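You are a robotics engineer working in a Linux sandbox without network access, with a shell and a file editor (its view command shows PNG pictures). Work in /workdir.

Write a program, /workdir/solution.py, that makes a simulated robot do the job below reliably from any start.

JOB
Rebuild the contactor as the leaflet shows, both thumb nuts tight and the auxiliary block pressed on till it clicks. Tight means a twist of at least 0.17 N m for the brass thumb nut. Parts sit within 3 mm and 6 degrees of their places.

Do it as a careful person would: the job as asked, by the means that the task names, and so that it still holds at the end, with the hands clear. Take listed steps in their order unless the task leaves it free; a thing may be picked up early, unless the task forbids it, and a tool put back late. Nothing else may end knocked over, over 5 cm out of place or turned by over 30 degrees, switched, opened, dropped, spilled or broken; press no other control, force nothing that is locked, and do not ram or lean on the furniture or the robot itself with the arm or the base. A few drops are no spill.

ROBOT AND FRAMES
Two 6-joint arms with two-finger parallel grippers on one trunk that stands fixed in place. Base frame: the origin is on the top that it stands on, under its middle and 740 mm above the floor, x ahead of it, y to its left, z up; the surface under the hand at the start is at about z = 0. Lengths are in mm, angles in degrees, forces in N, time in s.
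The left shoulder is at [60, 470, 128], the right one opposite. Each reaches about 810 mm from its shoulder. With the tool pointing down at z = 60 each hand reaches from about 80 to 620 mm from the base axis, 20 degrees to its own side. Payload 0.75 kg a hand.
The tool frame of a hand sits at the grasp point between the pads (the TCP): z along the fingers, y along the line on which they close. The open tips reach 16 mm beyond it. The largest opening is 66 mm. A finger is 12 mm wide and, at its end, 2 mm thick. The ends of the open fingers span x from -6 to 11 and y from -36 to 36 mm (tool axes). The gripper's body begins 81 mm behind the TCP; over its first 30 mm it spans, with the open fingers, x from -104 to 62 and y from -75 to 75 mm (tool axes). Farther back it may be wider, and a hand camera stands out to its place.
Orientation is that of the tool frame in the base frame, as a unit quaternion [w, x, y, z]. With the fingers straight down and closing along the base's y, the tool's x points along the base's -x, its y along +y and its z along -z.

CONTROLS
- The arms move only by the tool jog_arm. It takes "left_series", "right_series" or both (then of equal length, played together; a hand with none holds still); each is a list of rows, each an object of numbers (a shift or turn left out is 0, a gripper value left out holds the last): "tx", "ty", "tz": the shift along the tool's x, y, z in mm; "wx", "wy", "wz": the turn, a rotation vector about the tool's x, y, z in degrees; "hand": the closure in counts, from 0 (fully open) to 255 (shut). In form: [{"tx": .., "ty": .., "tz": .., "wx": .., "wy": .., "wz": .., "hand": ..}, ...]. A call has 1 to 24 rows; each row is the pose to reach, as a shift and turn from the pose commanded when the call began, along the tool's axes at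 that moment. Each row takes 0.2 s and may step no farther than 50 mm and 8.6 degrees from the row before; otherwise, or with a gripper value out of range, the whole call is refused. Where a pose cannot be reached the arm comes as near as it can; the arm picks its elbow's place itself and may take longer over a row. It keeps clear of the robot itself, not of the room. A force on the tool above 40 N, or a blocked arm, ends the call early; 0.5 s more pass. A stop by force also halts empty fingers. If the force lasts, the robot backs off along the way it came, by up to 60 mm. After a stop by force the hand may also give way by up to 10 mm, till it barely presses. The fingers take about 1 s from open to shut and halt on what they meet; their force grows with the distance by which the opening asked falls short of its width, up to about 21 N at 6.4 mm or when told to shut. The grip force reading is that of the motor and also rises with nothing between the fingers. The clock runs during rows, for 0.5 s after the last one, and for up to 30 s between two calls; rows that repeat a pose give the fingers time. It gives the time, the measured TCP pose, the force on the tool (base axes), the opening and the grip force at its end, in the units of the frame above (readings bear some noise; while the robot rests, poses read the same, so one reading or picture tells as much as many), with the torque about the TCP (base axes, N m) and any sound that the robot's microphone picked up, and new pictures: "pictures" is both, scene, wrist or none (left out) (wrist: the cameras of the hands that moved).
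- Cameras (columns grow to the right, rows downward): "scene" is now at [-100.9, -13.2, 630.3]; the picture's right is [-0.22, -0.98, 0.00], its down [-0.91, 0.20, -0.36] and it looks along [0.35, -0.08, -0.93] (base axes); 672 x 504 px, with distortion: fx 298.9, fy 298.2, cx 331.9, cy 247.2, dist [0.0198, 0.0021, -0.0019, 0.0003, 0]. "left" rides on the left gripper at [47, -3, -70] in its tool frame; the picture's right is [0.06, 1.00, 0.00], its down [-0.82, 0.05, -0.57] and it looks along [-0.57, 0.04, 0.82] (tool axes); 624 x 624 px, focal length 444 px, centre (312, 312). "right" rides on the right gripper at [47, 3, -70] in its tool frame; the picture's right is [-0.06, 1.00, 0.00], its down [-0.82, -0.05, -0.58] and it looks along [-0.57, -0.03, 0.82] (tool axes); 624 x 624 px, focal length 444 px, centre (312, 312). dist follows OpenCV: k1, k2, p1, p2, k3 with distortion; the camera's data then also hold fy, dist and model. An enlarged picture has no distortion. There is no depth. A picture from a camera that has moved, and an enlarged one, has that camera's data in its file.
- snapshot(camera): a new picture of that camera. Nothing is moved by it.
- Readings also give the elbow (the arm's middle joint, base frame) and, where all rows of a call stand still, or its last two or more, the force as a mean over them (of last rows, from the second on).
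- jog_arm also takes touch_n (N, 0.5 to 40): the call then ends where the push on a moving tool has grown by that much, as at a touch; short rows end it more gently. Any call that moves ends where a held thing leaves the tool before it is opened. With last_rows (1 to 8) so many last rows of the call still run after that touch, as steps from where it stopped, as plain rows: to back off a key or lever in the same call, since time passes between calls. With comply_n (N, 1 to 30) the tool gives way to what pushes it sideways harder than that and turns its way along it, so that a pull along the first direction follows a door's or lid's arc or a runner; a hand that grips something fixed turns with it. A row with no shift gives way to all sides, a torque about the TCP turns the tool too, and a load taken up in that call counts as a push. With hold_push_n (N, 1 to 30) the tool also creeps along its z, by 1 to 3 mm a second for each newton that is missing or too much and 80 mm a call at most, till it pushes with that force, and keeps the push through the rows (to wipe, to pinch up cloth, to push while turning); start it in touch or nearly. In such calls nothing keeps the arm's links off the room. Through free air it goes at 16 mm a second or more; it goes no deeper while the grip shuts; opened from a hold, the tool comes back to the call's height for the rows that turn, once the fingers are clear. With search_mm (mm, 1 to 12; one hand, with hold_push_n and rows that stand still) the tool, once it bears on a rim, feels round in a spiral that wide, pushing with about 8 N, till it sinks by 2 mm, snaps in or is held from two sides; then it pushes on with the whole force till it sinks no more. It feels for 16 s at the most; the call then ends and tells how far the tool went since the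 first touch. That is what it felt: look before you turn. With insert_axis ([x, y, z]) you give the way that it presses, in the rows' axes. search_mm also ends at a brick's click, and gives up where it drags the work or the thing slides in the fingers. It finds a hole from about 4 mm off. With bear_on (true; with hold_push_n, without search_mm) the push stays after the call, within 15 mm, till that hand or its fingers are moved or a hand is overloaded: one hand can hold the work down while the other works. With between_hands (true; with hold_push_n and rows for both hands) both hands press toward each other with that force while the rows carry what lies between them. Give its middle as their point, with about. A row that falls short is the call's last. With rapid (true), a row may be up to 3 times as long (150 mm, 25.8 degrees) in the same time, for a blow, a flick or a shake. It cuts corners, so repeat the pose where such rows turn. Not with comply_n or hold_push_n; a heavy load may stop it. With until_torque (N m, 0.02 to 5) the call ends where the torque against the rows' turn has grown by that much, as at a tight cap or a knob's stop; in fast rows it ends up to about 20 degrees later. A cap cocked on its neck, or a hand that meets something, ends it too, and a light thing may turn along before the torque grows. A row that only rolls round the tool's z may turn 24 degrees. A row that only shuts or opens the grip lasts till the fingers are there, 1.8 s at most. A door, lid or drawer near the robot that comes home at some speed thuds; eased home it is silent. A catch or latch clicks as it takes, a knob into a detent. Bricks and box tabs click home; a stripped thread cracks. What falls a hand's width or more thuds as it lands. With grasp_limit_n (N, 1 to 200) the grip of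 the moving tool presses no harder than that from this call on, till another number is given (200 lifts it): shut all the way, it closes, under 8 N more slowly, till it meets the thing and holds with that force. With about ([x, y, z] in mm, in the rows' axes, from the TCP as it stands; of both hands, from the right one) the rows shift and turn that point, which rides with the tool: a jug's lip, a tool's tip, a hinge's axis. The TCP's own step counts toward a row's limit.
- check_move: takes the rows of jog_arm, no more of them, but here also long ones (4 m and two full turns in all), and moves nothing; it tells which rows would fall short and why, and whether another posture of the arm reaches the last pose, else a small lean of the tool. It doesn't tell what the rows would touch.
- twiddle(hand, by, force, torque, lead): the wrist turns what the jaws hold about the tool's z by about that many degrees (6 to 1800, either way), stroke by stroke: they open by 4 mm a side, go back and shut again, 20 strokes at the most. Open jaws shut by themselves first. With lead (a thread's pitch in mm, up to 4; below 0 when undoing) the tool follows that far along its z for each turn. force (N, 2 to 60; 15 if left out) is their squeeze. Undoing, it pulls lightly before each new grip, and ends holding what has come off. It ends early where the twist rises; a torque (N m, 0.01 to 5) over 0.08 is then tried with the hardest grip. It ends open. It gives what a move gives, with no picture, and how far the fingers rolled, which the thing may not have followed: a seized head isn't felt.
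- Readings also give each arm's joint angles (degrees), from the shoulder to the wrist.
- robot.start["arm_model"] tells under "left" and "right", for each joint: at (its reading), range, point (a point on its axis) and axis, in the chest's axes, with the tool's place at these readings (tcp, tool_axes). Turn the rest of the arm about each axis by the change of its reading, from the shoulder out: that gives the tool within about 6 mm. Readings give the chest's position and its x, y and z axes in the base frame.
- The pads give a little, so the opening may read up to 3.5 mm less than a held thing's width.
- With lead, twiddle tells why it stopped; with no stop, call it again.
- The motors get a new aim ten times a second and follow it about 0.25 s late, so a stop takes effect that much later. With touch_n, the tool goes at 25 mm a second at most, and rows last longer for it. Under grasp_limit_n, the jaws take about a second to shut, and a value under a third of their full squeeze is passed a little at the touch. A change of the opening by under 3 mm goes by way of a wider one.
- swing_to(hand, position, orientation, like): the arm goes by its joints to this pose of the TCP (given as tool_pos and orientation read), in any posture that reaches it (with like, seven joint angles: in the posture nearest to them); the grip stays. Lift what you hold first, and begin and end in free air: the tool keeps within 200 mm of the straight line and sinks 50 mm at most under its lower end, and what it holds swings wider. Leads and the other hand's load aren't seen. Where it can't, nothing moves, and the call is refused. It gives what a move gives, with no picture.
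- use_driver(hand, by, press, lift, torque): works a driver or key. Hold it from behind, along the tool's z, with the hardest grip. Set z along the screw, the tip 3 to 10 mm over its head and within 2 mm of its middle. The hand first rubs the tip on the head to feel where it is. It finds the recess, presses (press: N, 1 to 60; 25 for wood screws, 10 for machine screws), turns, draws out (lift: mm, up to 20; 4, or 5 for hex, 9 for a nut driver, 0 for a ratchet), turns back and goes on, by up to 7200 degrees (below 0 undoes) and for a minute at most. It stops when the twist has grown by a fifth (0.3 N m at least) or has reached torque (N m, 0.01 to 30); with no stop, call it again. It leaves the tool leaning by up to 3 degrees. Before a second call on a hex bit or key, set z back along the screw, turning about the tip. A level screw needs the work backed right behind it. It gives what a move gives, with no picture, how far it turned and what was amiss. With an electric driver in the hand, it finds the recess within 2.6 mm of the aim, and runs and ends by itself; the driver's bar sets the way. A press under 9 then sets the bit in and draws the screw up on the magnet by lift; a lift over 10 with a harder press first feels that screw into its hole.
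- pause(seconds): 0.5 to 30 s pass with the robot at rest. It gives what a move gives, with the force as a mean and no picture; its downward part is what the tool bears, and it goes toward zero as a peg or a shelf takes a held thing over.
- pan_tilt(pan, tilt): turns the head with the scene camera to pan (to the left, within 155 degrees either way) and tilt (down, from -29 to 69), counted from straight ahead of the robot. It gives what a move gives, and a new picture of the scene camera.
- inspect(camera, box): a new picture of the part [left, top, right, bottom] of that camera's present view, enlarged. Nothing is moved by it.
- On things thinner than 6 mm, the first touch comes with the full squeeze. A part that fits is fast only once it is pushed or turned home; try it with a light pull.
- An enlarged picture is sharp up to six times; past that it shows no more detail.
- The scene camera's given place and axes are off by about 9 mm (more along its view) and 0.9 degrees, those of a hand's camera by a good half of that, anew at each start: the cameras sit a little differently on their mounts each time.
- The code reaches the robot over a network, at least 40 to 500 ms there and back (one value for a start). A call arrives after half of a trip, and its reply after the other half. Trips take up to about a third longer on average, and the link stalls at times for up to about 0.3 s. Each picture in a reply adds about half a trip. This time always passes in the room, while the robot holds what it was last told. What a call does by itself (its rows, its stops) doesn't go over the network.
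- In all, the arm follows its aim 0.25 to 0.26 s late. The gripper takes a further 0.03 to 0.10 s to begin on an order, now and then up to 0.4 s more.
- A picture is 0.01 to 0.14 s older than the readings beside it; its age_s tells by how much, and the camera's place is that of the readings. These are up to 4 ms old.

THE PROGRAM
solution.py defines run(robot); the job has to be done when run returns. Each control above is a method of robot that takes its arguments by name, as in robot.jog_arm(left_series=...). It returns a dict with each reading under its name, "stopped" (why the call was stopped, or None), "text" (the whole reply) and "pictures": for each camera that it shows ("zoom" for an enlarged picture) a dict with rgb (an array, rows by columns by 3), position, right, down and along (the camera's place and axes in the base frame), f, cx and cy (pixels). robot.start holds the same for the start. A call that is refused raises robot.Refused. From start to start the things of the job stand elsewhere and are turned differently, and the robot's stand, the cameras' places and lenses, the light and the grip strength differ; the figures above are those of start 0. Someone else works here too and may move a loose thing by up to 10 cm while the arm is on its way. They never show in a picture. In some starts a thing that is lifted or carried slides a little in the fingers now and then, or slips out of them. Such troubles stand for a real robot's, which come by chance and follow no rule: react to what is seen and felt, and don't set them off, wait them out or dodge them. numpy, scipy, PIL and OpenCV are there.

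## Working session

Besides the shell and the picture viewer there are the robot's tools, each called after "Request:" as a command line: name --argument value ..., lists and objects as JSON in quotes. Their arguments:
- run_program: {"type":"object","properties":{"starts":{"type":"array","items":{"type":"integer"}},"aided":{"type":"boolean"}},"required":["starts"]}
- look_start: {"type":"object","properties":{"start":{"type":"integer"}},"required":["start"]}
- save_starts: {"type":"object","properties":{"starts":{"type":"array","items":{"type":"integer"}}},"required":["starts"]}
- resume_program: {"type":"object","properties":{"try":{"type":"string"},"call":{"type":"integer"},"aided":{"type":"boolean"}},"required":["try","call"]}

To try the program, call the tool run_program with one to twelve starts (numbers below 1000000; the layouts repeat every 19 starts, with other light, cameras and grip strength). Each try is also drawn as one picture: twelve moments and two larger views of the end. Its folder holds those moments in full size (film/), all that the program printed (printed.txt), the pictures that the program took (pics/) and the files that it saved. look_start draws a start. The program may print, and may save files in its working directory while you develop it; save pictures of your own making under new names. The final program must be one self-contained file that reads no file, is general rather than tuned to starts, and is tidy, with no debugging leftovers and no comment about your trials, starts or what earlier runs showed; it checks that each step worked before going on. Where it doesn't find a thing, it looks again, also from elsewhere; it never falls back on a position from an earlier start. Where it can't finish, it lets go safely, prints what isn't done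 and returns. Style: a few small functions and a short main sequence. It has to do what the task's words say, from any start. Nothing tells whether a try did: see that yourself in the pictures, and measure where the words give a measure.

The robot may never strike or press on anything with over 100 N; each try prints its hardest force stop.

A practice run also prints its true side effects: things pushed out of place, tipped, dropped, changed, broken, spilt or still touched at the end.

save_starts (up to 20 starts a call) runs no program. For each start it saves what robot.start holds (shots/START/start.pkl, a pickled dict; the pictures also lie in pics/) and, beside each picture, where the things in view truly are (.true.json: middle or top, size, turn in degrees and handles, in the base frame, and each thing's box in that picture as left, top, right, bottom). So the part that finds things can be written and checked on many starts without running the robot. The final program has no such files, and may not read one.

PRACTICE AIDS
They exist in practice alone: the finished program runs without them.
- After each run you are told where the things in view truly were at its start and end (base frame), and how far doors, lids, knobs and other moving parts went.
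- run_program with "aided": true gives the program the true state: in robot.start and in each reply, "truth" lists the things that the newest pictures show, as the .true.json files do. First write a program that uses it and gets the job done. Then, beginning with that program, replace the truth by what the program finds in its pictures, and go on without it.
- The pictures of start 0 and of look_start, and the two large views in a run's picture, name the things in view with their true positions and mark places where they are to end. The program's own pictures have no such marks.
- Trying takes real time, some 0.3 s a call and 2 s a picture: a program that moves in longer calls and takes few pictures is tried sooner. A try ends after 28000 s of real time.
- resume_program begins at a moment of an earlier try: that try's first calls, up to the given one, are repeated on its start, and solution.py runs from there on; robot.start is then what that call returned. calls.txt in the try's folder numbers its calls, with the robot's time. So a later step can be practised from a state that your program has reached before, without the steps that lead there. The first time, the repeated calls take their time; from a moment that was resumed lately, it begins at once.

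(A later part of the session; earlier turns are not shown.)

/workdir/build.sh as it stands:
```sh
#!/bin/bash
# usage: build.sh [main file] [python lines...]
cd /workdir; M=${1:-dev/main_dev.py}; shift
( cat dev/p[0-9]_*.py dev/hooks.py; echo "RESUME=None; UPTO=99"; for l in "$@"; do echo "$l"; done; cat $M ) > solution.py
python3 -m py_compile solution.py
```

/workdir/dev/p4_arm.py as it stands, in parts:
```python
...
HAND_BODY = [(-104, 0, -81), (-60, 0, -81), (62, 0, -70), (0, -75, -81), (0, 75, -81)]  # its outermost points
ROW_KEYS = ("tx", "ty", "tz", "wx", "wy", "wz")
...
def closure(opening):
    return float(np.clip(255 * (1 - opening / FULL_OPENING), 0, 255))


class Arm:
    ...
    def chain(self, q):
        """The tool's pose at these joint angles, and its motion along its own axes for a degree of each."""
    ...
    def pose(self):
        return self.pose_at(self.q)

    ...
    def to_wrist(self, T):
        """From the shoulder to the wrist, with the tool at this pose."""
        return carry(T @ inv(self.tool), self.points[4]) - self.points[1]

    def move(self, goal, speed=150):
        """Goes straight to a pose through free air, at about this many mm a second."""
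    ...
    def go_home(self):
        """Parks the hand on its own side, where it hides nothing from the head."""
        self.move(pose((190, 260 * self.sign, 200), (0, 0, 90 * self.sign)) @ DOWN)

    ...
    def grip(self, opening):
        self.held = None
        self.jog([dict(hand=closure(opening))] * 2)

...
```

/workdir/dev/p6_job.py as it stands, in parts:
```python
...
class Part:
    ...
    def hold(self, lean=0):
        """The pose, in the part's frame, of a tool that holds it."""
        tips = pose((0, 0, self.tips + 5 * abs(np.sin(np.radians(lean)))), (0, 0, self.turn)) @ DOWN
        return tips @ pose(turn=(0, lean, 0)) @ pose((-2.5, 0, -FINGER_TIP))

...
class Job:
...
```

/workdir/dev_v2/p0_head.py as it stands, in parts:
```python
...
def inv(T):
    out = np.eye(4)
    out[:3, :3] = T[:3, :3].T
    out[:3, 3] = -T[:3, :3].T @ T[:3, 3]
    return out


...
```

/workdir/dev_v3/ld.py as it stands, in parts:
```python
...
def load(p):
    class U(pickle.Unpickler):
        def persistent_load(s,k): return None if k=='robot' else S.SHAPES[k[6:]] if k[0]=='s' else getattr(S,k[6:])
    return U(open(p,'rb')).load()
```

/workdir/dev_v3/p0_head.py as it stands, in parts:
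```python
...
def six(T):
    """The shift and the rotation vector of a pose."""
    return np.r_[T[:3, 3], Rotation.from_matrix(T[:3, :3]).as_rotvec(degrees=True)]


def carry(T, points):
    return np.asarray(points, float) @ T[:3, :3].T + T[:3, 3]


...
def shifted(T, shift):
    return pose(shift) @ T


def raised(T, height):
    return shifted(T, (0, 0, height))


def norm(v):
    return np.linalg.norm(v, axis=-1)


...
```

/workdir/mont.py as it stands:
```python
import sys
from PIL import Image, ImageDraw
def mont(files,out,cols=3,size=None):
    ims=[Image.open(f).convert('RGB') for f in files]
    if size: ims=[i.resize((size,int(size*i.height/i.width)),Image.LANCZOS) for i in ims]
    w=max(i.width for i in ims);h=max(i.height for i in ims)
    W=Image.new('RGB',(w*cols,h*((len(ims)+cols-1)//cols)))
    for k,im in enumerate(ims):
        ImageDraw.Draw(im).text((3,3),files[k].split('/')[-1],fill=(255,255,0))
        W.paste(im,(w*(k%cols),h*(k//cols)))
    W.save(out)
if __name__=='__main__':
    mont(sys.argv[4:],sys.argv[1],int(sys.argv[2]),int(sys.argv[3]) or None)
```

View /tmp/lie.png

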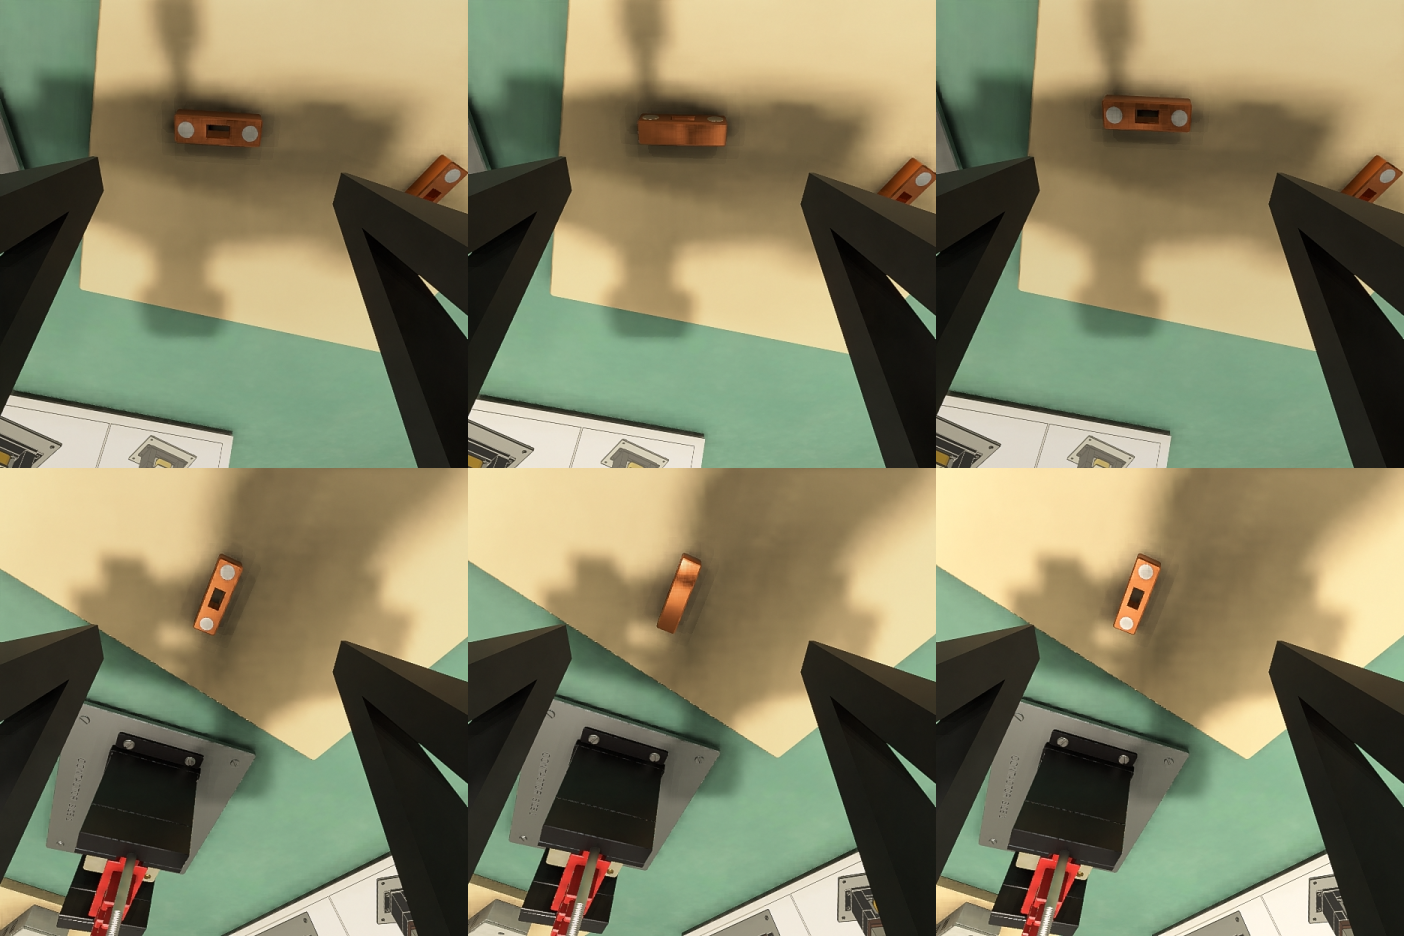

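```bash
cd /workdir; cat > /tmp/l.py <<'E'
import pickle,numpy as np
for run,rng in(('026_start0',[540,541,542,552,553,717,718,719,734,735]),):
    L=pickle.load(open('runs/%s/log.pkl'%run,'rb'))
    for i in rng:
        n,kw,r=L[i]; print(i+1,n,r['right_tool_pos'],r['right_joint angles'],r['right_elbow'])
E
python3 /tmp/l.py; grep -n "def facing" -A40 dev_v3/p6_job.py | head -60; grep -l "out of reach" runs/02[4-7]*/printed.txt; grep -h "out of reach" runs/02[4-7]*/printed.txt | cut -c1-200 | head -20; cat > /tmp/v.py <<'E'
import pickle,cv2,numpy as np
ims=[]
for k in range(3):
    d=pickle.load(open('runs/027_start3/lie_bridge%d.pkl'%k,'rb'))
    ims.append(np.vstack([d['views'][0]['rgb'][100:230,200:380],d['views'][1]['rgb'][100:240,190:370]]))
im=np.hstack(ims)
cv2.imwrite('/tmp/lie.png',cv2.resize(im,None,fx=2.5,fy=2.5,interpolation=cv2.INTER_CUBIC)[...,::-1])
E
python3 /tmp/v.py
```

```text
541 jog_arm [71.3, -338.8, 89.7] [82.1, -19.8, 0.0, 141.4, 2.0, 81.6, 1.5] [54.6, -516.1, 428.8]
542 jog_arm [71.1, -339.0, 89.2] [82.2, -19.7, 0.0, 141.5, 2.0, 81.5, 1.6] [53.2, -514.2, 429.2]
543 jog_arm [77.1, -345.5, 55.9] [80.2, -15.2, 0.0, 145.7, 1.3, 73.5, -0.8] [56.0, -489.0, 433.2]
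553 jog_arm [77.7, -345.1, 36.6] [80.3, -11.7, 0.0, 147.4, 1.1, 68.2, -0.1] [59.6, -476.8, 435.5]
554 jog_arm [77.6, -345.3, 36.4] [80.3, -11.7, 0.0, 147.5, 1.2, 68.2, -0.1] [59.6, -476.8, 435.5]
718 jog_arm [15.1, -345.1, 88.2] [108.6, -22.7, 0.0, 142.9, 0.8, 79.0, 0.2] [78.9, -525.8, 426.2]
719 jog_arm [15.1, -345.2, 87.9] [108.6, -22.6, 0.0, 142.9, 0.8, 79.0, 0.3] [78.9, -525.8, 426.2]
720 jog_arm [19.2, -345.8, 54.7] [108.5, -18.8, 0.0, 147.4, -0.2, 70.0, -1.7] [75.5, -507.6, 430.3]
735 jog_arm [18.2, -346.5, 34.3] [108.1, -14.9, 0.0, 149.3, 0.4, 64.4, -2.1] [67.3, -491.6, 431.1]
736 jog_arm [18.3, -346.7, 33.9] [108.2, -14.9, 0.0, 149.4, 0.3, 64.3, -2.1] [62.2, -486.8, 432.3]
44:def facing(arm, kind, T, hold, lift=0):
45-    """Of the poses in which a part looks as in T, the one that suits the arm best with this hold."""
46-    ways = [T @ pose(turn=(0, 0, turn)) for turn in range(0, 360, 10 if kind == "nut" else 180)]
47-    return min(ways, key=lambda way: strain(arm, kind, raised(way @ hold, lift)))
48-
49-
50-def best_hold(arm, part, seat):
51-    """The hold whose lean suits the arm best, both at the part and over its seat."""
52-    def cost(lean):
53-        hold, places = hold_of(part.kind, lean), (part.pose, raised(seat, CLEAR - seat[2, 3]))
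54-        return abs(lean) + sum(strain(arm, part.kind, facing(arm, part.kind, T, hold) @ hold) for T in places)
55-    return hold_of(part.kind, min(GRIPS[part.kind][3], key=cost))
56-
57-
58-def group(parts):
59-    return [(part.shape, inv(parts[0].pose) @ part.pose) for part in parts]
60-
61-
62-def find(view, parts, sigma, others=()):
63-    """Fits parts that belong together. Gives the first one's pose in the camera's frame, its covariance
64-    and the quality of the fit."""
65-    prior = inv(view.eye) @ parts[0].pose
66-    over = adjoint(inv(prior))
67-    doubt = spread(sigma) + over @ view.doubt @ over.T
68-    turns = np.sqrt(doubt[5, 5]) * np.array([-1, 0, 1]) if doubt[5, 5] > 4 else [0]
69-    starts = [prior @ pose(turn=(0, 0, turn)) for turn in turns]
70-    others = view.hidden + [(part.shape, inv(view.eye) @ part.pose) for part in others if part not in parts]
71-    return locate(view, group(parts), prior, doubt, others, starts)
72-
73-
74-class Job:
75-    def __init__(self, robot):
76-        self.robot = robot
77-        self.arms = [Arm(robot, side) for side in ("left", "right")]
78-        self.base, self.built, self.loose = None, [], []
79-
80-    # Seeing
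81-
82-    def survey(self, wanted):
83-        """Finds the contactor and the wanted loose parts from the head, with the arms out of the way."""
84-        for arm in self.arms:
runs/026_start2/printed.txt
runs/027_start0/printed.txt
 857 TEXT left hand out of reach, approached as far as the arm can: row 6 (row 6: joint 6 at its end (1 is at the shoulder); short by 1.0 mm and 5.0 degrees)
 860 TEXT left hand out of reach, approached as far as the arm can: row 1 (row 1: joint 6 at its end (1 is at the shoulder); short by 1.0 mm and 5.0 degrees)
 865 TEXT left hand out of reach, approached as far as the arm can: row 1 (row 1: joint 6 at its end (1 is at the shoulder); short by 1.0 mm and 5.0 degrees)
 870 TEXT left hand out of reach, approached as far as the arm can: row 1 (row 1: joint 6 at its end (1 is at the shoulder); short by 1.0 mm and 6.0 degrees)
 875 TEXT left hand out of reach, approached as far as the arm can: row 1 (row 1: joint 6 at its end (1 is at the shoulder); short by 1.0 mm and 6.0 degrees)
 141 TEXT right hand out of reach, approached as far as the arm can: row 1 (row 1: the arm would meet the robot's body; short by 6.0 mm and 1.0 degrees)
 148 TEXT right hand out of reach, approached as far as the arm can: row 1 (row 1: the arm would meet the robot's body; short by 7.0 mm and 2.0 degrees)
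 149 TEXT right hand out of reach, approached as far as the arm can: row 1 (row 1: the arm would meet the robot's body; short by 7.0 mm and 2.0 degrees)
```

View /tmp/lie.png

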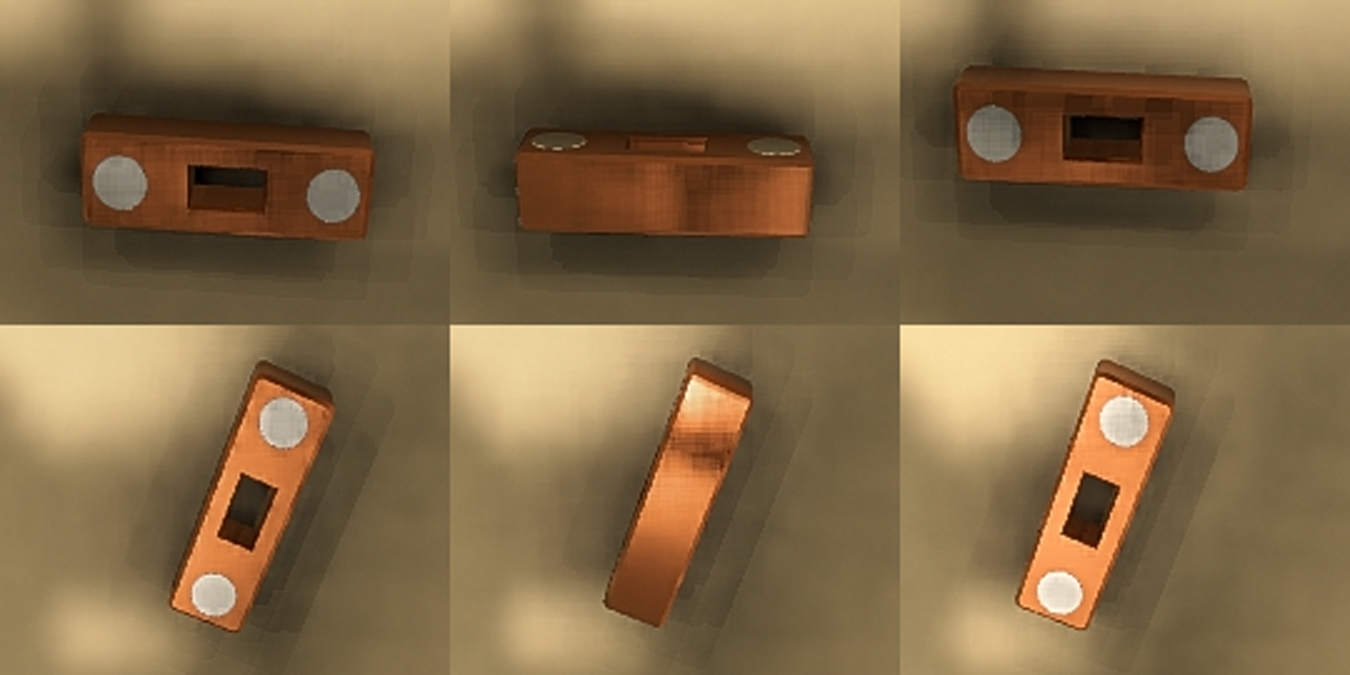

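```bash
cd /workdir; cat > dev/main_x4.py <<'E'
def run(robot):
    job=Job(robot)
    for arm in job.arms:
        arm.move(shifted(arm.pose, (220 - arm.pose[0, 3], 0, max(240 - arm.pose[2, 3], 0)))); arm.go_home()
    arm=job.arms[1]; part=Part('nut',np.eye(4)); first=True
    for az in (85,40):
      for roll in (0,30,60,90):
        for lean in (0,10,20,30):
            ok=[]
            for r in range(200,70,-10):
                P=pose(np.r_[arm.points[0,:2]+r*np.array([np.cos(np.radians(az)),np.sin(np.radians(az))]),10],(0,0,az+180+roll))
                T=P@part.hold(lean); start=arm.chain(arm.q+arm.slack)[0]
                rows=[dict(zip(ROW_KEYS,six(inv(start)@raised(T,h)).tolist())) for h in (120,60,40,20,0)]
                rep=robot.check_move(right_series=rows)
                if first: print(rep.keys(),rep['text']); first=False
                if 'short' in rep['text'] and 'no row' not in rep['text'].lower() and 'would' in rep['text']:
                    print(az,roll,lean,r,'wrist %.0f'%norm(arm.to_wrist(T)[:2]),norm(carry(T,HAND_BODY)[:,:2]-arm.points[0,:2]).round(),rep['text'][:130].replace('\n',' ')); break
    print(' '*2500)
E
./build.sh dev/main_x4.py _SAVE=False; python3 - <<'E'
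import json,glob,numpy as np
for s in range(19):
    f=glob.glob('/workdir/shots/%d/pics/*scene*.true.json'%s)
    if not f: continue
    t=json.load(open(f[0])); t=t if isinstance(t,list) else t.get('things',t)
    d=sorted((round(min(np.hypot(x['centre'][0]-60,abs(x['centre'][1])-470),999)),x['name'].split()[-1]) for x in t if 'board' not in x['name'])
    print(s,d[:3],end=' | ')
E
```

```text
0 [(130, 'nut'), (142, 'nut'), (163, 'block')] | 1 [(163, 'block'), (163, 'bridge'), (163, 'nut')] | 2 [(146, 'bridge'), (154, 'bridge'), (171, 'bridge')] | 3 [(149, 'bridge'), (157, 'bridge'), (188, 'nut')] | 4 [(159, 'block'), (184, 'bridge'), (185, 'nut')] | 5 [(141, 'bridge'), (150, 'bridge'), (188, 'bridge')] | 6 [(178, 'nut'), (184, 'block'), (191, 'bridge')] | 7 [(171, 'nut'), (174, 'bridge'), (177, 'bridge')] | 8 [(139, 'bridge'), (157, 'bridge'), (181, 'nut')] | 9 [(143, 'bridge'), (156, 'bridge'), (197, 'bridge')] | 10 [(128, 'nut'), (137, 'nut'), (164, 'block')] | 11 [(144, 'bridge'), (148, 'bridge'), (174, 'bridge')] | 12 [(134, 'bridge'), (150, 'bridge'), (194, 'bridge')] | 13 [(144, 'bridge'), (154, 'bridge'), (192, 'bridge')] | 14 [(150, 'bridge'), (163, 'bridge'), (203, 'bridge')] | 15 [(131, 'bridge'), (152, 'bridge'), (197, 'nut')] | 16 [(156, 'bridge'), (158, 'bridge'), (185, 'bridge')] | 17 [(154, 'bridge'), (166, 'bridge'), (205, 'bridge')] | 18 [(116, 'nut'), (131, 'nut'), (146, 'block')] | 
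```

Request:
run_program --starts '[0]' --aided true

```text
start 0: the program ran to its end; ended at 87 s after 221 calls; force stops 0; side effects: none; picture: runs/028_start0/film.png
truly, at the start (base frame, mm): contactor base middle [181.0, -48.0, 57.0], turned -88.0 degrees; iron core middle [18.0, 160.0, 28.0], turned -98.0 degrees; yellow coil middle [86.0, 135.0, 21.0], turned -112.0 degrees; red armature middle [163.0, 130.0, 31.0], turned -108.0 degrees; brown contact deck middle [12.0, -236.0, 16.0], turned -89.0 degrees; grey arc hood middle [102.0, -239.0, 25.0], turned -96.0 degrees; copper contact bridge middle [41.0, 253.0, 15.0], turned -99.0 degrees; copper contact bridge middle [111.0, 235.0, 15.0], turned -116.0 degrees; copper contact bridge middle [181.0, 218.0, 15.0], turned -95.0 degrees; brass thumb nut middle [7.0, -338.0, 18.0], turned -92.0 degrees; brass thumb nut middle [69.0, -340.0, 18.0], turned -92.0 degrees; white auxiliary block middle [149.0, -334.0, 27.0], turned -84.0 degrees; contactor leaflet middle [395.0, -181.0, 133.0], turned -87.0 degrees; magnet board middle [99.0, 189.0, 5.0], turned -104.0 degrees; housing board middle [79.0, -270.0, 9.0], turned -92.0 degrees
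truly, at the end (base frame, mm): contactor base middle [181.0, -48.0, 57.0], turned -88.0 degrees; iron core middle [18.0, 160.0, 28.0], turned -98.0 degrees; yellow coil middle [86.0, 135.0, 21.0], turned -112.0 degrees; red armature middle [163.0, 130.0, 31.0], turned -108.0 degrees; brown contact deck middle [12.0, -236.0, 16.0], turned -89.0 degrees; grey arc hood middle [102.0, -239.0, 25.0], turned -96.0 degrees; copper contact bridge middle [41.0, 253.0, 15.0], turned -99.0 degrees; copper contact bridge middle [111.0, 235.0, 15.0], turned -116.0 degrees; copper contact bridge middle [181.0, 218.0, 15.0], turned -95.0 degrees; brass thumb nut middle [7.0, -338.0, 18.0], turned -92.0 degrees; brass thumb nut middle [69.0, -340.0, 18.0], turned -92.0 degrees; white auxiliary block middle [149.0, -334.0, 27.0], turned -84.0 degrees; housing board middle [79.0, -270.0, 9.0], turned -92.0 degrees; magnet board middle [99.0, 189.0, 5.0], turned -104.0 degrees; contactor leaflet middle [395.0, -181.0, 133.0], turned -87.0 degrees
```

```bash
cd /workdir; grep -v "fit " runs/028_start0/printed.txt | cut -c1-260 | head -40
```

```text
dict_keys(['stopped', 'text', 'every row is in reach', 'truth', 'pictures']) every row is in reach
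85 0 0 130 wrist 133 [236. 192.  70. 152. 152.] right hand would fall short: row 5 (row 5: the arm would meet the robot's body; short by 6.0 mm and 0.0 degrees; no clear posture 
85 0 10 110 wrist 150 [232. 188.  66. 149. 149.] right hand would fall short: row 2, 3, 4, 5 (row 2: the arm would meet the robot's body; short by 11.0 mm and 0.0 degrees; no clea
85 0 20 110 wrist 186 [243. 202.  84. 164. 164.] right hand would fall short: row 2, 3, 4, 5 (row 2: the arm would meet the robot's body; short by 10.0 mm and 0.0 degrees; no clea
85 0 30 110 wrist 220 [251. 213. 101. 177. 177.] right hand would fall short: row 2, 3, 4, 5 (row 2: the arm would meet the robot's body; short by 7.0 mm and 0.0 degrees; another 
85 30 0 150 wrist 152 [248. 207. 103. 200. 132.] right hand would fall short: row 5 (row 5: the arm would meet the robot's body; short by 16.0 mm and 0.0 degrees; no clear posture
85 30 10 140 wrist 176 [253. 212. 104. 202. 141.] right hand would fall short: row 5 (row 5: the arm would meet the robot's body; short by 14.0 mm and 0.0 degrees; no clear posture
85 30 20 130 wrist 200 [254. 215. 108. 204. 148.] right hand would fall short: row 2, 3, 4, 5 (row 2: the arm would meet the robot's body; short by 9.0 mm and 0.0 degrees; no clear
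85 30 30 130 wrist 232 [262. 225. 123. 215. 164.] right hand would fall short: row 2, 3, 4, 5 (row 2: the arm would meet the robot's body; short by 6.0 mm and 0.0 degrees; another 
85 60 0 160 wrist 161 [232. 199. 140. 229. 104.] right hand would fall short: row 4, 5 (row 4: the arm would meet the robot's body; short by 9.0 mm and 0.0 degrees; no clear postu
85 60 10 160 wrist 183 [245. 210. 143. 236. 118.] right hand would fall short: row 5 (row 5: the arm would meet the robot's body; short by 17.0 mm and 0.0 degrees; no clear posture
85 60 20 150 wrist 199 [245. 212. 139. 233. 123.] right hand would fall short: row 4, 5 (row 4: the arm would meet the robot's body; short by 14.0 mm and 0.0 degrees; no clear post
85 60 30 150 wrist 226 [252. 220. 146. 240. 137.] right hand would fall short: row 5 (row 5: the arm would meet the robot's body; short by 12.0 mm and 0.0 degrees; no clear posture
85 90 0 160 wrist 160 [192. 172. 171. 235.  85.] right hand would fall short: row 4, 5 (row 4: the arm would meet the robot's body; short by 7.0 mm and 0.0 degrees; no clear postu
85 90 10 160 wrist 165 [201. 178. 166. 236.  87.] right hand would fall short: row 4, 5 (row 4: the arm would meet the robot's body; short by 11.0 mm and 0.0 degrees; no clear post
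85 90 20 160 wrist 177 [208. 185. 162. 238.  92.] right hand would fall short: row 4, 5 (row 4: the arm would meet the robot's body; short by 14.0 mm and 0.0 degrees; no clear post
85 90 30 160 wrist 194 [213. 190. 160. 240.  99.] right hand would fall short: row 4, 5 (row 4: the arm would meet the robot's body; short by 18.0 mm and 0.0 degrees; no clear post
40 0 0 120 wrist 123 [226. 182.  60. 144. 144.] right hand would fall short: row 5 (row 5: the arm would meet the robot's body; short by 23.0 mm and 0.0 degrees; no clear posture
40 0 10 110 wrist 150 [232. 188.  66. 149. 149.] right hand would fall short: row 2, 3, 4, 5 (row 2: the arm would meet the robot's body; short by 5.0 mm and 0.0 degrees; no clear
40 0 20 110 wrist 186 [243. 202.  84. 164. 164.] right hand would fall short: row 2, 3, 4, 5 (row 2: the arm would meet the robot's body; short by 4.0 mm and 0.0 degrees; no clear
40 0 30 110 wrist 220 [251. 213. 101. 177. 177.] right hand would fall short: row 3, 4, 5 (row 3: the arm would meet the robot's body; short by 22.0 mm and 0.0 degrees; another po
40 30 0 150 wrist 152 [248. 207. 103. 200. 132.] right hand would fall short: row 5 (row 5: the arm would meet the robot's body; short by 4.0 mm and 0.0 degrees; no clear posture 
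40 30 10 130 wrist 166 [243. 202.  95. 192. 132.] right hand would fall short: row 2, 3, 4, 5 (row 2: the arm would meet the robot's body; short by 4.0 mm and 0.0 degrees; no clear
40 30 20 130 wrist 200 [254. 215. 108. 204. 148.] right hand would fall short: row 3, 4, 5 (row 3: the arm would meet the robot's body; short by 22.0 mm and 0.0 degrees; another po
40 30 30 120 wrist 222 [252. 215. 113. 205. 155.] right hand would fall short: row 2, 3, 4, 5 (row 2: the arm would meet the robot's body; short by 5.0 mm and 0.0 degrees; no clear
40 60 0 170 wrist 171 [242. 208. 149. 239. 113.] right hand would fall short: row 5 (row 5: the arm would meet the robot's body; short by 12.0 mm and 0.0 degrees; no clear posture
40 60 10 160 wrist 183 [245. 210. 143. 236. 118.] right hand would fall short: row 5 (row 5: the arm would meet the robot's body; short by 17.0 mm and 0.0 degrees; no clear posture
40 60 20 150 wrist 199 [245. 212. 139. 233. 123.] right hand would fall short: row 4, 5 (row 4: the arm would meet the robot's body; short by 16.0 mm and 0.0 degrees; no clear post
40 60 30 140 wrist 217 [243. 211. 136. 230. 129.] right hand would fall short: row 2, 3, 4, 5 (row 2: the arm would meet the robot's body; short by 4.0 mm and 0.0 degrees; no clear
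40 90 0 170 wrist 170 [201. 181. 180. 245.  95.] right hand would fall short: row 5 (row 5: the arm would meet the robot's body; short by 14.0 mm and 0.0 degrees; no clear posture
40 90 10 170 wrist 175 [209. 187. 176. 246.  97.] right hand would fall short: row 5 (row 5: the arm would meet the robot's body; short by 14.0 mm and 0.0 degrees; no clear posture
40 90 20 170 wrist 186 [216. 193. 172. 248. 101.] right hand would fall short: row 5 (row 5: the arm would meet the robot's body; short by 11.0 mm and 0.0 degrees; no clear posture
40 90 30 170 wrist 203 [221. 199. 170. 250. 108.] right hand would fall short: row 5 (row 5: the arm would meet the robot's body; short by 5.0 mm and 0.0 degrees; no clear posture 
                                                                                                                                                                                                                                                                    
```

```bash
cd /workdir; cat > dev/main_x4.py <<'E'
import re
def run(robot):
    job=Job(robot)
    for arm in job.arms:
        arm.move(shifted(arm.pose, (220 - arm.pose[0, 3], 0, max(240 - arm.pose[2, 3], 0)))); arm.go_home()
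    arm=job.arms[1]; part=Part('nut',np.eye(4)); first=True
    def check(az,roll,lean,r,h,op):
        P=pose(np.r_[arm.points[0,:2]+r*np.array([np.cos(np.radians(az)),np.sin(np.radians(az))]),10],(0,0,az+180+roll))
        T=P@part.hold(lean); start=arm.chain(arm.q+arm.slack)[0]
        rep=robot.check_move(right_series=[dict(zip(ROW_KEYS,six(inv(start)@raised(T,h)).tolist()),hand=closure(op))])
        return rep
    def limit(*a,**k):
        lo,hi=70,166
        for _ in range(5):
            m=(lo+hi)/2
            if check(*a,m,**k).get('every row is in reach'): hi=m
            else: lo=m
        return round(hi)
    print(check(85,0,30,105,0,66)['text']); print(check(85,0,30,105,0,66).keys())
    for op in (66,36):
        arm.grip(op)
        for az,roll,lean in ((85,0,20),(85,0,35),(115,0,20),(60,0,20),(85,15,20),(85,-15,20),(115,-25,20),(115,25,20)):
            print(op,az,roll,lean,[limit(az,roll,lean,h=h,op=op) for h in (0,30,60,80)])
    print(' '*2500)
E
./build.sh dev/main_x4.py _SAVE=False
```

```text
(no output)
```

Request:
run_program --starts '[18]' --aided true

```text
start 18: the program ran to its end; ended at 87 s after 328 calls; force stops 0; side effects: none; picture: runs/029_start18/film.png
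truly, at the start (base frame, mm): contactor base middle [164.0, -40.0, 57.0], turned -96.0 degrees; iron core middle [52.0, 137.0, 28.0], turned -72.0 degrees; yellow coil middle [124.0, 145.0, 21.0], turned -86.0 degrees; red armature middle [195.0, 173.0, 31.0], turned -82.0 degrees; brown contact deck middle [26.0, -247.0, 16.0], turned -94.0 degrees; grey arc hood middle [115.0, -258.0, 25.0], turned -101.0 degrees; copper contact bridge middle [32.0, 230.0, 15.0], turned -73.0 degrees; copper contact bridge middle [102.0, 245.0, 15.0], turned -90.0 degrees; copper contact bridge middle [173.0, 260.0, 15.0], turned -69.0 degrees; brass thumb nut middle [11.0, -348.0, 18.0], turned -97.0 degrees; brass thumb nut middle [73.0, -355.0, 18.0], turned -97.0 degrees; white auxiliary block middle [153.0, -357.0, 27.0], turned -89.0 degrees; contactor leaflet middle [413.0, -122.0, 133.0], turned -78.0 degrees; magnet board middle [112.0, 198.0, 5.0], turned -78.0 degrees; housing board middle [90.0, -287.0, 9.0], turned -97.0 degrees
truly, at the end (base frame, mm): contactor base middle [164.0, -40.0, 57.0], turned -96.0 degrees; iron core middle [52.0, 137.0, 28.0], turned -72.0 degrees; yellow coil middle [124.0, 145.0, 21.0], turned -86.0 degrees; red armature middle [195.0, 173.0, 31.0], turned -82.0 degrees; brown contact deck middle [26.0, -247.0, 16.0], turned -94.0 degrees; grey arc hood middle [115.0, -258.0, 25.0], turned -101.0 degrees; copper contact bridge middle [32.0, 230.0, 15.0], turned -73.0 degrees; copper contact bridge middle [102.0, 245.0, 15.0], turned -90.0 degrees; copper contact bridge middle [173.0, 260.0, 15.0], turned -69.0 degrees; brass thumb nut middle [11.0, -348.0, 18.0], turned -97.0 degrees; brass thumb nut middle [73.0, -355.0, 18.0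], turned -97.0 degrees; white auxiliary block middle [153.0, -357.0, 27.0], turned -89.0 degrees; housing board middle [90.0, -287.0, 9.0], turned -97.0 degrees; magnet board middle [112.0, 198.0, 5.0], turned -78.0 degrees; contactor leaflet middle [413.0, -122.0, 133.0], turned -78.0 degrees
```

```bash
cd /workdir; grep -v "fit " runs/029_start18/printed.txt | cut -c1-460 | head -22
```

```text
right hand would fall short: row 1 (row 1: the arm would meet the robot's body; short by 27.0 mm and 4.0 degrees; no clear posture reaches the last pose from here)
dict_keys(['stopped', 'text', 'right hand would fall short', 'truth', 'pictures'])
66 85 0 20 [166, 166, 166, 166]
66 85 0 35 [166, 166, 166, 166]
66 115 0 20 [166, 166, 166, 166]
66 60 0 20 [166, 166, 166, 166]
66 85 15 20 [166, 166, 166, 166]
66 85 -15 20 [166, 166, 166, 166]
66 115 -25 20 [166, 166, 166, 166]
66 115 25 20 [166, 166, 166, 166]
36 85 0 20 [166, 166, 166, 166]
36 85 0 35 [166, 166, 166, 166]
36 115 0 20 [166, 166, 166, 166]
36 60 0 20 [166, 166, 166, 166]
36 85 15 20 [166, 166, 166, 166]
36 85 -15 20 [166, 166, 166, 166]
36 115 -25 20 [166, 166, 166, 166]
36 115 25 20 [166, 166, 166, 166]
                                                                                                                                                                                                                                                                                                                                                                                                                                                                            
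```

```bash
cd /workdir; sed -i "s/if check(\*a,m,\*\*k).get('every row is in reach')/if 'short' not in check(*a,m,**k)['text']/" dev/main_x4.py; ./build.sh dev/main_x4.py _SAVE=False
```

```text
(no output)
```

Request:
run_program --starts '[18]' --aided true

```text
start 18: the program ran to its end; ended at 88 s after 328 calls; force stops 0; side effects: none; picture: runs/030_start18/film.png
truly, at the start (base frame, mm): contactor base middle [164.0, -40.0, 57.0], turned -96.0 degrees; iron core middle [52.0, 137.0, 28.0], turned -72.0 degrees; yellow coil middle [124.0, 145.0, 21.0], turned -86.0 degrees; red armature middle [195.0, 173.0, 31.0], turned -82.0 degrees; brown contact deck middle [26.0, -247.0, 16.0], turned -94.0 degrees; grey arc hood middle [115.0, -258.0, 25.0], turned -101.0 degrees; copper contact bridge middle [32.0, 230.0, 15.0], turned -73.0 degrees; copper contact bridge middle [102.0, 245.0, 15.0], turned -90.0 degrees; copper contact bridge middle [173.0, 260.0, 15.0], turned -69.0 degrees; brass thumb nut middle [11.0, -348.0, 18.0], turned -97.0 degrees; brass thumb nut middle [73.0, -355.0, 18.0], turned -97.0 degrees; white auxiliary block middle [153.0, -357.0, 27.0], turned -89.0 degrees; contactor leaflet middle [413.0, -122.0, 133.0], turned -78.0 degrees; magnet board middle [112.0, 198.0, 5.0], turned -78.0 degrees; housing board middle [90.0, -287.0, 9.0], turned -97.0 degrees
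truly, at the end (base frame, mm): contactor base middle [164.0, -40.0, 57.0], turned -96.0 degrees; iron core middle [52.0, 137.0, 28.0], turned -72.0 degrees; yellow coil middle [124.0, 145.0, 21.0], turned -86.0 degrees; red armature middle [195.0, 173.0, 31.0], turned -82.0 degrees; brown contact deck middle [26.0, -247.0, 16.0], turned -94.0 degrees; grey arc hood middle [115.0, -258.0, 25.0], turned -101.0 degrees; copper contact bridge middle [32.0, 230.0, 15.0], turned -73.0 degrees; copper contact bridge middle [102.0, 245.0, 15.0], turned -90.0 degrees; copper contact bridge middle [173.0, 260.0, 15.0], turned -69.0 degrees; brass thumb nut middle [11.0, -348.0, 18.0], turned -97.0 degrees; brass thumb nut middle [73.0, -355.0, 18.0], turned -97.0 degrees; white auxiliary block middle [153.0, -357.0, 27.0], turned -89.0 degrees; housing board middle [90.0, -287.0, 9.0], turned -97.0 degrees; magnet board middle [112.0, 198.0, 5.0], turned -78.0 degrees; contactor leaflet middle [413.0, -122.0, 133.0], turned -78.0 degrees
```

```bash
cd /workdir; grep -v "fit " runs/030_start18/printed.txt | cut -c1-160 | sed -n 3,18p; ls runs/030_start18/film | head -20
```

```text
66 85 0 20 [112, 115, 112, 73]
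66 85 0 35 [109, 115, 115, 73]
66 115 0 20 [121, 118, 118, 91]
66 60 0 20 [115, 118, 115, 73]
66 85 15 20 [121, 124, 121, 76]
66 85 -15 20 [115, 115, 112, 73]
66 115 -25 20 [127, 130, 130, 79]
66 115 25 20 [136, 136, 133, 97]
36 85 0 20 [112, 115, 112, 73]
36 85 0 35 [109, 115, 115, 73]
36 115 0 20 [121, 121, 121, 73]
36 60 0 20 [115, 118, 115, 73]
36 85 15 20 [121, 118, 118, 73]
36 85 -15 20 [112, 109, 106, 73]
36 115 -25 20 [127, 130, 130, 76]
36 115 25 20 [130, 130, 130, 76]
00_0s.png
01_8s.png
02_20s.png
03_25s.png
04_35s.png
05_41s.png
06_52s.png
07_58s.png
08_68s.png
09_73s.png
10_84s.png
11_88s.png
```

```bash
cd /workdir; python3 - <<'E'
import cv2
im=cv2.imread('runs/030_start18/film/11_88s.png'); print(im.shape)
a=cv2.imread('shots/18/pics/000_scene.png'); print(a.shape)
b=cv2.resize(a[200:504,372:672],None,fx=2.5,fy=2.5,interpolation=cv2.INTER_CUBIC)
im=cv2.resize(im,(int(im.shape[1]*760/im.shape[0]),760))
cv2.imwrite('/tmp/a.png',cv2.hconcat([im,b]))
E
```

```text
(400, 640, 3)
(504, 672, 3)
```

View /tmp/a.png

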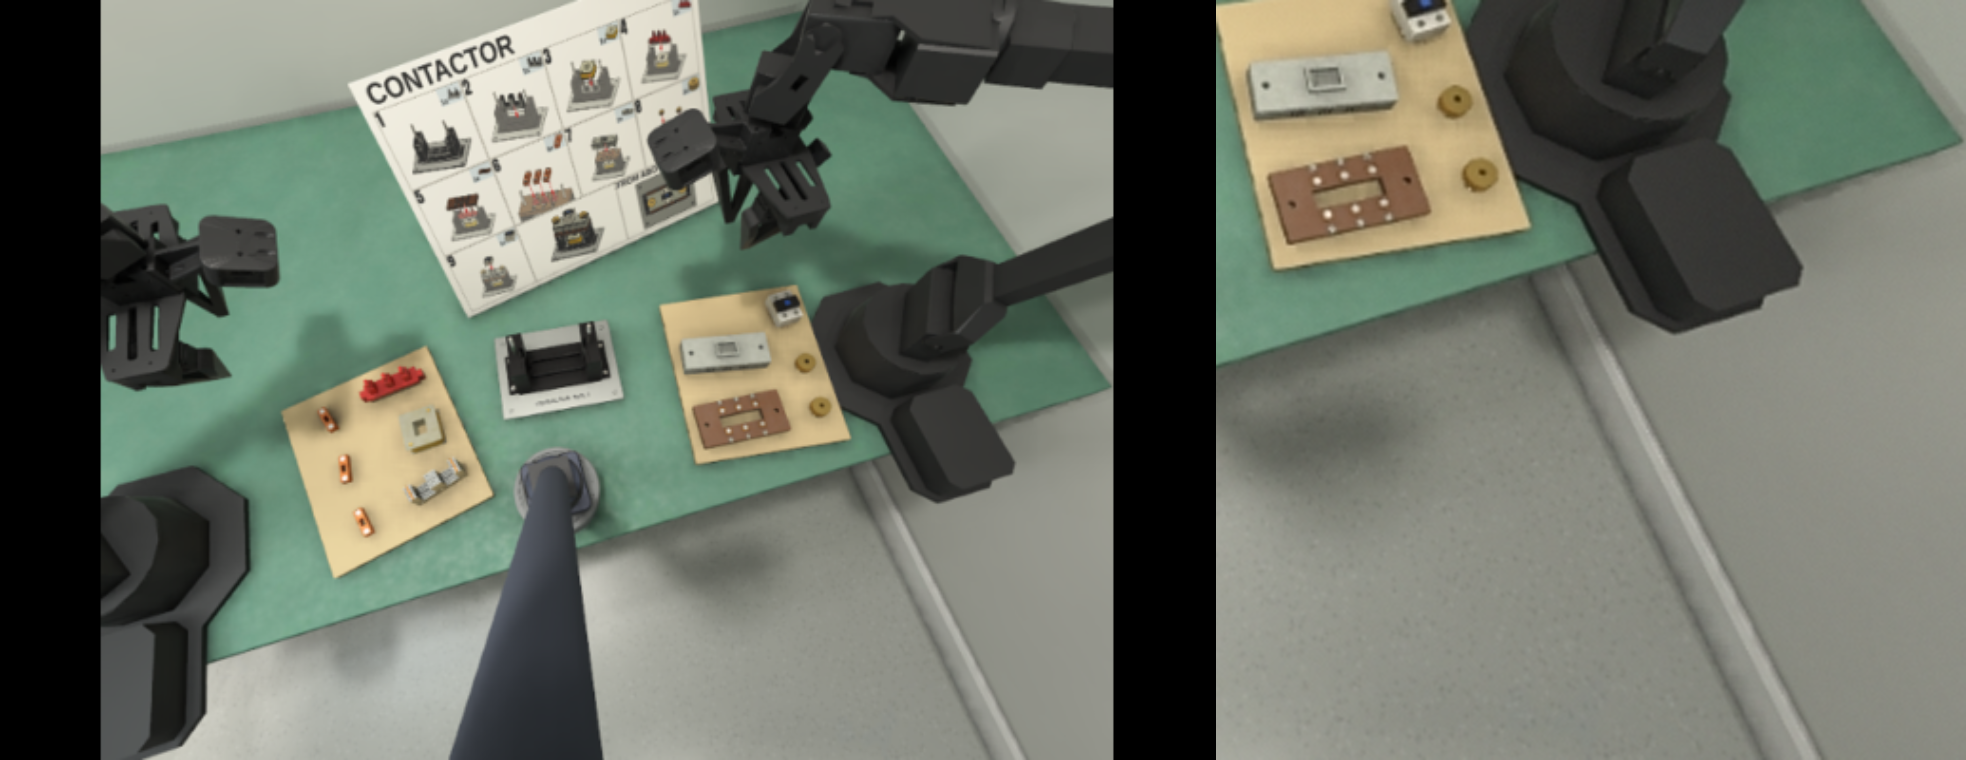

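```bash
cd /workdir; for r in 026_start0 026_start1 026_start2 026_start4 027_start0 027_start2 027_start3 027_start4; do echo $r; grep -E "=====|seated|seen " runs/$r/printed.txt | sed -E 's/ +/ /g; s/^ ?[0-9]+ //' | awk '/=====/{printf "\n%s%s:",$2,$3; next} /seen/{printf " x"; next} {printf " %s",$0}' | cut -c1-110; echo; done | grep -v '^$'
```

```text
026_start0
core50: x seated [-0.6 0.3 0.79 -0.03 0.39 0.09]
coil52: x seated [-0.39 -0.42 -0.5 0.1 0.25 -0.07]
armature56: x seated [-0.59 -0.02 0.16 -0.07 0.38 0.05]
deck59: x seated [ -0.22 0.2 0.02 0.04 0.38 -179.76]
bridge62: x seated [-0.04 -0.82 0.48 -0.75 0.37 0.63]
bridge89: x seated [ 0.3 -0.46 1.23 -0.19 3.36 -0.3 ]
bridge92: x seated [0.07 0.16 0.99 0.25 3.21 0.41]
hood95: x seated [ -0.53 -0.21 0.35 -0.16 0.37 179.55]
nut99: x seated [ -0.01 -0.34 -1.15 -3.24 0.01 160.59]
nut124: x seated [ -0.43 0.29 -0.86 1.23 0.32 -129.94]
block159: x seated [ 0.55 -0. 2.13 0.17 -0.34 -0.03]
026_start1
core50: x seated [-0.21 -0.03 1. -0.17 0.4 -0.1 ]
coil53: x seated [-0.26 0.96 -0.48 0.22 0.05 -0.08]
armature56: x seated [-0.71 0.26 -0.51 0.21 0.51 0.08]
deck98: x seated [ 0.53 -0. -0.08 0.09 0.41 -179.92]
bridge101: x seated [ 0.52 -0.03 2.37 0.62 0.85 0.01]
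026_start2
core50: x seated [-0.46 -0.39 0.41 -0.16 0.12 -0.08]
coil52: x seated [-0.44 0.19 -0.38 -0.22 -0.02 0. ]
armature70: x seated [-0.28 -0.52 0.29 0.02 0.08 -0.09]
deck74: x seated [ 0.58 -0.32 0.52 -0.4 0.38 -179.99]
bridge77: x seated [ 0.17 -0.32 0.01 -0.61 0.51 0.34]
bridge80: x seated [ 0.26 -0.32 0.44 -0.51 0.21 0.06]
bridge83: x seated [-0.09 -0.26 -0.19 -0.55 -0.15 -0.01]
hood86: x seated [ 0.35 -0.08 0.49 0.16 0.25 179.33]
nut89: x seated [ 0.06 -0.15 0.51 -2.64 -0.69 -159.14]
nut111: x x x seated [ -1.12 -1.14 0.85 -1.31 -0.05 -169.81]
026_start4
core51: x seated [-0.23 -0.37 0.64 -0.25 0.34 -0.11]
coil53: x seated [ 0.55 -0. -0.64 -0.12 -0.32 179.88]
armature56: x seated [ 0.08 0.15 0.7 -0. -0.15 179.82]
deck59: x seated [-0.25 0.55 0.41 -0.04 -0.33 0.17]
bridge62: x seated [-1. 0.12 -0.76 0.75 -0.25 0.48]
bridge66:
027_start0
('deck',0): x seated 0.72 [-0.26 0.36 -0.12 0.27 -0.06 0.07]
('hood',0): x seated 0.77 [-0.38 0.48 0.23 -0.29 0.13 -0.03]
nut54:
027_start2
('deck',0): x seated 0.73 [ 0.31 -0.13 0.48 0.1 0.06 -0.22]
('hood',0): x seated 0.82 [ 0.18 -0.02 0.17 0.02 -0.12 -0.16]
('nut',46): x x x seated 0.76 [-1.37 -0.09 0.49 -0.19 0.41 -0.09]
('nut',-46): x seated 0.81 [-0.77 -0.14 -0.39 -0.28 0.77 0.06]
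('block',0): x seated 0.65 [ 0.01 0.02 0.85 0.11 -0.28 0.09]
027_start3
('core',0): x seated 0.7 [-0.41 0.24 0.26 -0.1 -0.02 -0.14]
('coil',0): x seated 0.82 [-0.51 -0.75 -0.11 -0.12 -0.01 0.11]
('armature',0): x seated 0.73 [-0.14 -0.19 0.34 -0.05 0.07 -0.02]
bridge57:
027_start4
('deck',0): x seated 0.69 [-0.38 -0.41 0.28 -0.02 -0.05 -0.14]
('hood',0):
```

```bash
cd /workdir; for r in 026_start0 026_start2; do echo $r; grep -E "^ *[0-9]+ nut \[" runs/$r/printed.txt | sed -E 's/ +/ /g' | awk '{gsub(/[\[\]]/,""); printf "(%s %s %s) ",$3,$4,$5} END{print ""}' | cut -c1-900; done; grep -E "fit nut" runs/027_start2/printed.txt | sed -n 14,20p; python3 mont.py /tmp/a.png 3 600 runs/027_start2/fits/{0172,0181,0223,0239,0271,0305}.jpg
```

```text
026_start0
(-46.19 0.06 106.1) (-46.61 -0.14 106.41) (-46.69 -0.29 106.37) (-46.62 -0.29 105.96) (-46.64 -0.26 105.72) (-46.65 -0.3 105.54) (-46.63 -0.23 105.36) (-46.63 -0.16 105.1) (-46.8 -0.13 104.94) (-46.75 -0.01 104.45) (-46.74 0.06 104.25) (-46.79 0.05 104.03) (-46.78 0.11 103.62) (-46.8 0.14 103.31) (-46.83 0.07 103.17) (-46.95 -0.06 103.07) (-46.84 0.02 102.69) (-46.84 -0. 102.47) (-46.92 -0.08 102.35) (45.69 0.39 106.36) (45.15 -0.35 107.68) (45.1 -0.58 107.86) (45.14 -0.64 107.62) (45.06 -0.53 107.5) (45.07 -0.49 107.48) (44.99 -0.72 107.67) (45.1 -0.52 107.35) (45.34 -0.26 106.93) (45.23 -0.23 106.86) (45.15 -0.42 107.07) (45.13 -0.54 107.15) (45.15 -0.63 107.1) (45.11 -0.71 107.16) (45.06 -0.76 106.96) (45.08 -0.72 106.94) (45.09 -0.69 106.72) (45.07 -0.74 106.75) (45.12 -0.85 106.72) (45.06 -0.84 106.58) (45.09 -1.04 106.72) (45.09 -0.92 106.56) (45.08 -0.88 106.45) (45.11 -0.83 106.2
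026_start2
(-46.27 -0.28 107.29) (-46.04 -0.27 107.37) (-46.07 -0.26 107.14) (-46.09 -0.26 106.82) (-46.12 -0.2 106.39) (-46.17 -0.28 106.19) (-46.22 -0.17 105.79) (-46.21 -0.19 105.82) (-46.23 -0.2 105.53) (-46.28 -0.19 105.21) (-46.33 -0.16 104.91) (-46.32 -0.16 104.62) (-46.47 0.21 103.87) (-46.41 0.22 103.42) (-46.39 0.3 102.92) (-46.34 0.32 102.65) (-46.45 0.05 102.79) (-46.39 -0.35 102.81) (45.63 -0.48 107.88) (45.82 -0.27 107.72) (45.54 -0.21 106.91) (45.5 -0.23 107.) (45.43 -0.3 107.04) (45.4 -0.32 107.12) (45.52 -0.44 107.22) 
 181    fit nut 0.74 [ 1.28 -0.31  0.44 -1.12 -4.51  0.78] sd [0.18 0.08 0.12 0.35 0.33 1.99] 0.0s
 185    fit nut 0.77 [ 0.19 -0.07  0.12 -0.02 -0.67 -0.03] sd [0.17 0.08 0.11 0.36 0.27 1.26] 0.1s
 185    fit nut 0.77 [ 0.23 -0.09  0.15 -0.03 -0.74 -0.04] sd [0.17 0.09 0.12 0.37 0.27 2.03] 0.1s
 200    fit nut 0.74 [ 0.08  0.01  0.06  0.   -0.03  0.13] sd [0.18 0.09 0.12 0.35 0.28 1.27] 0.0s
 200    fit nut 0.74 [ 0.1   0.01  0.07 -0.04 -0.02  0.81] sd [0.19 0.09 0.13 0.36 0.29 2.08] 0.0s
 204    fit nut 0.78 [-0.   -0.03 -0.01 -0.01 -0.14 -0.12] sd [0.17 0.09 0.12 0.36 0.26 1.26] 0.1s
 204    fit nut 0.76 [ 0.03 -0.01  0.01  0.1  -0.17 -1.29] sd [0.17 0.09 0.12 0.38 0.26 2.02] 0.0s
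```

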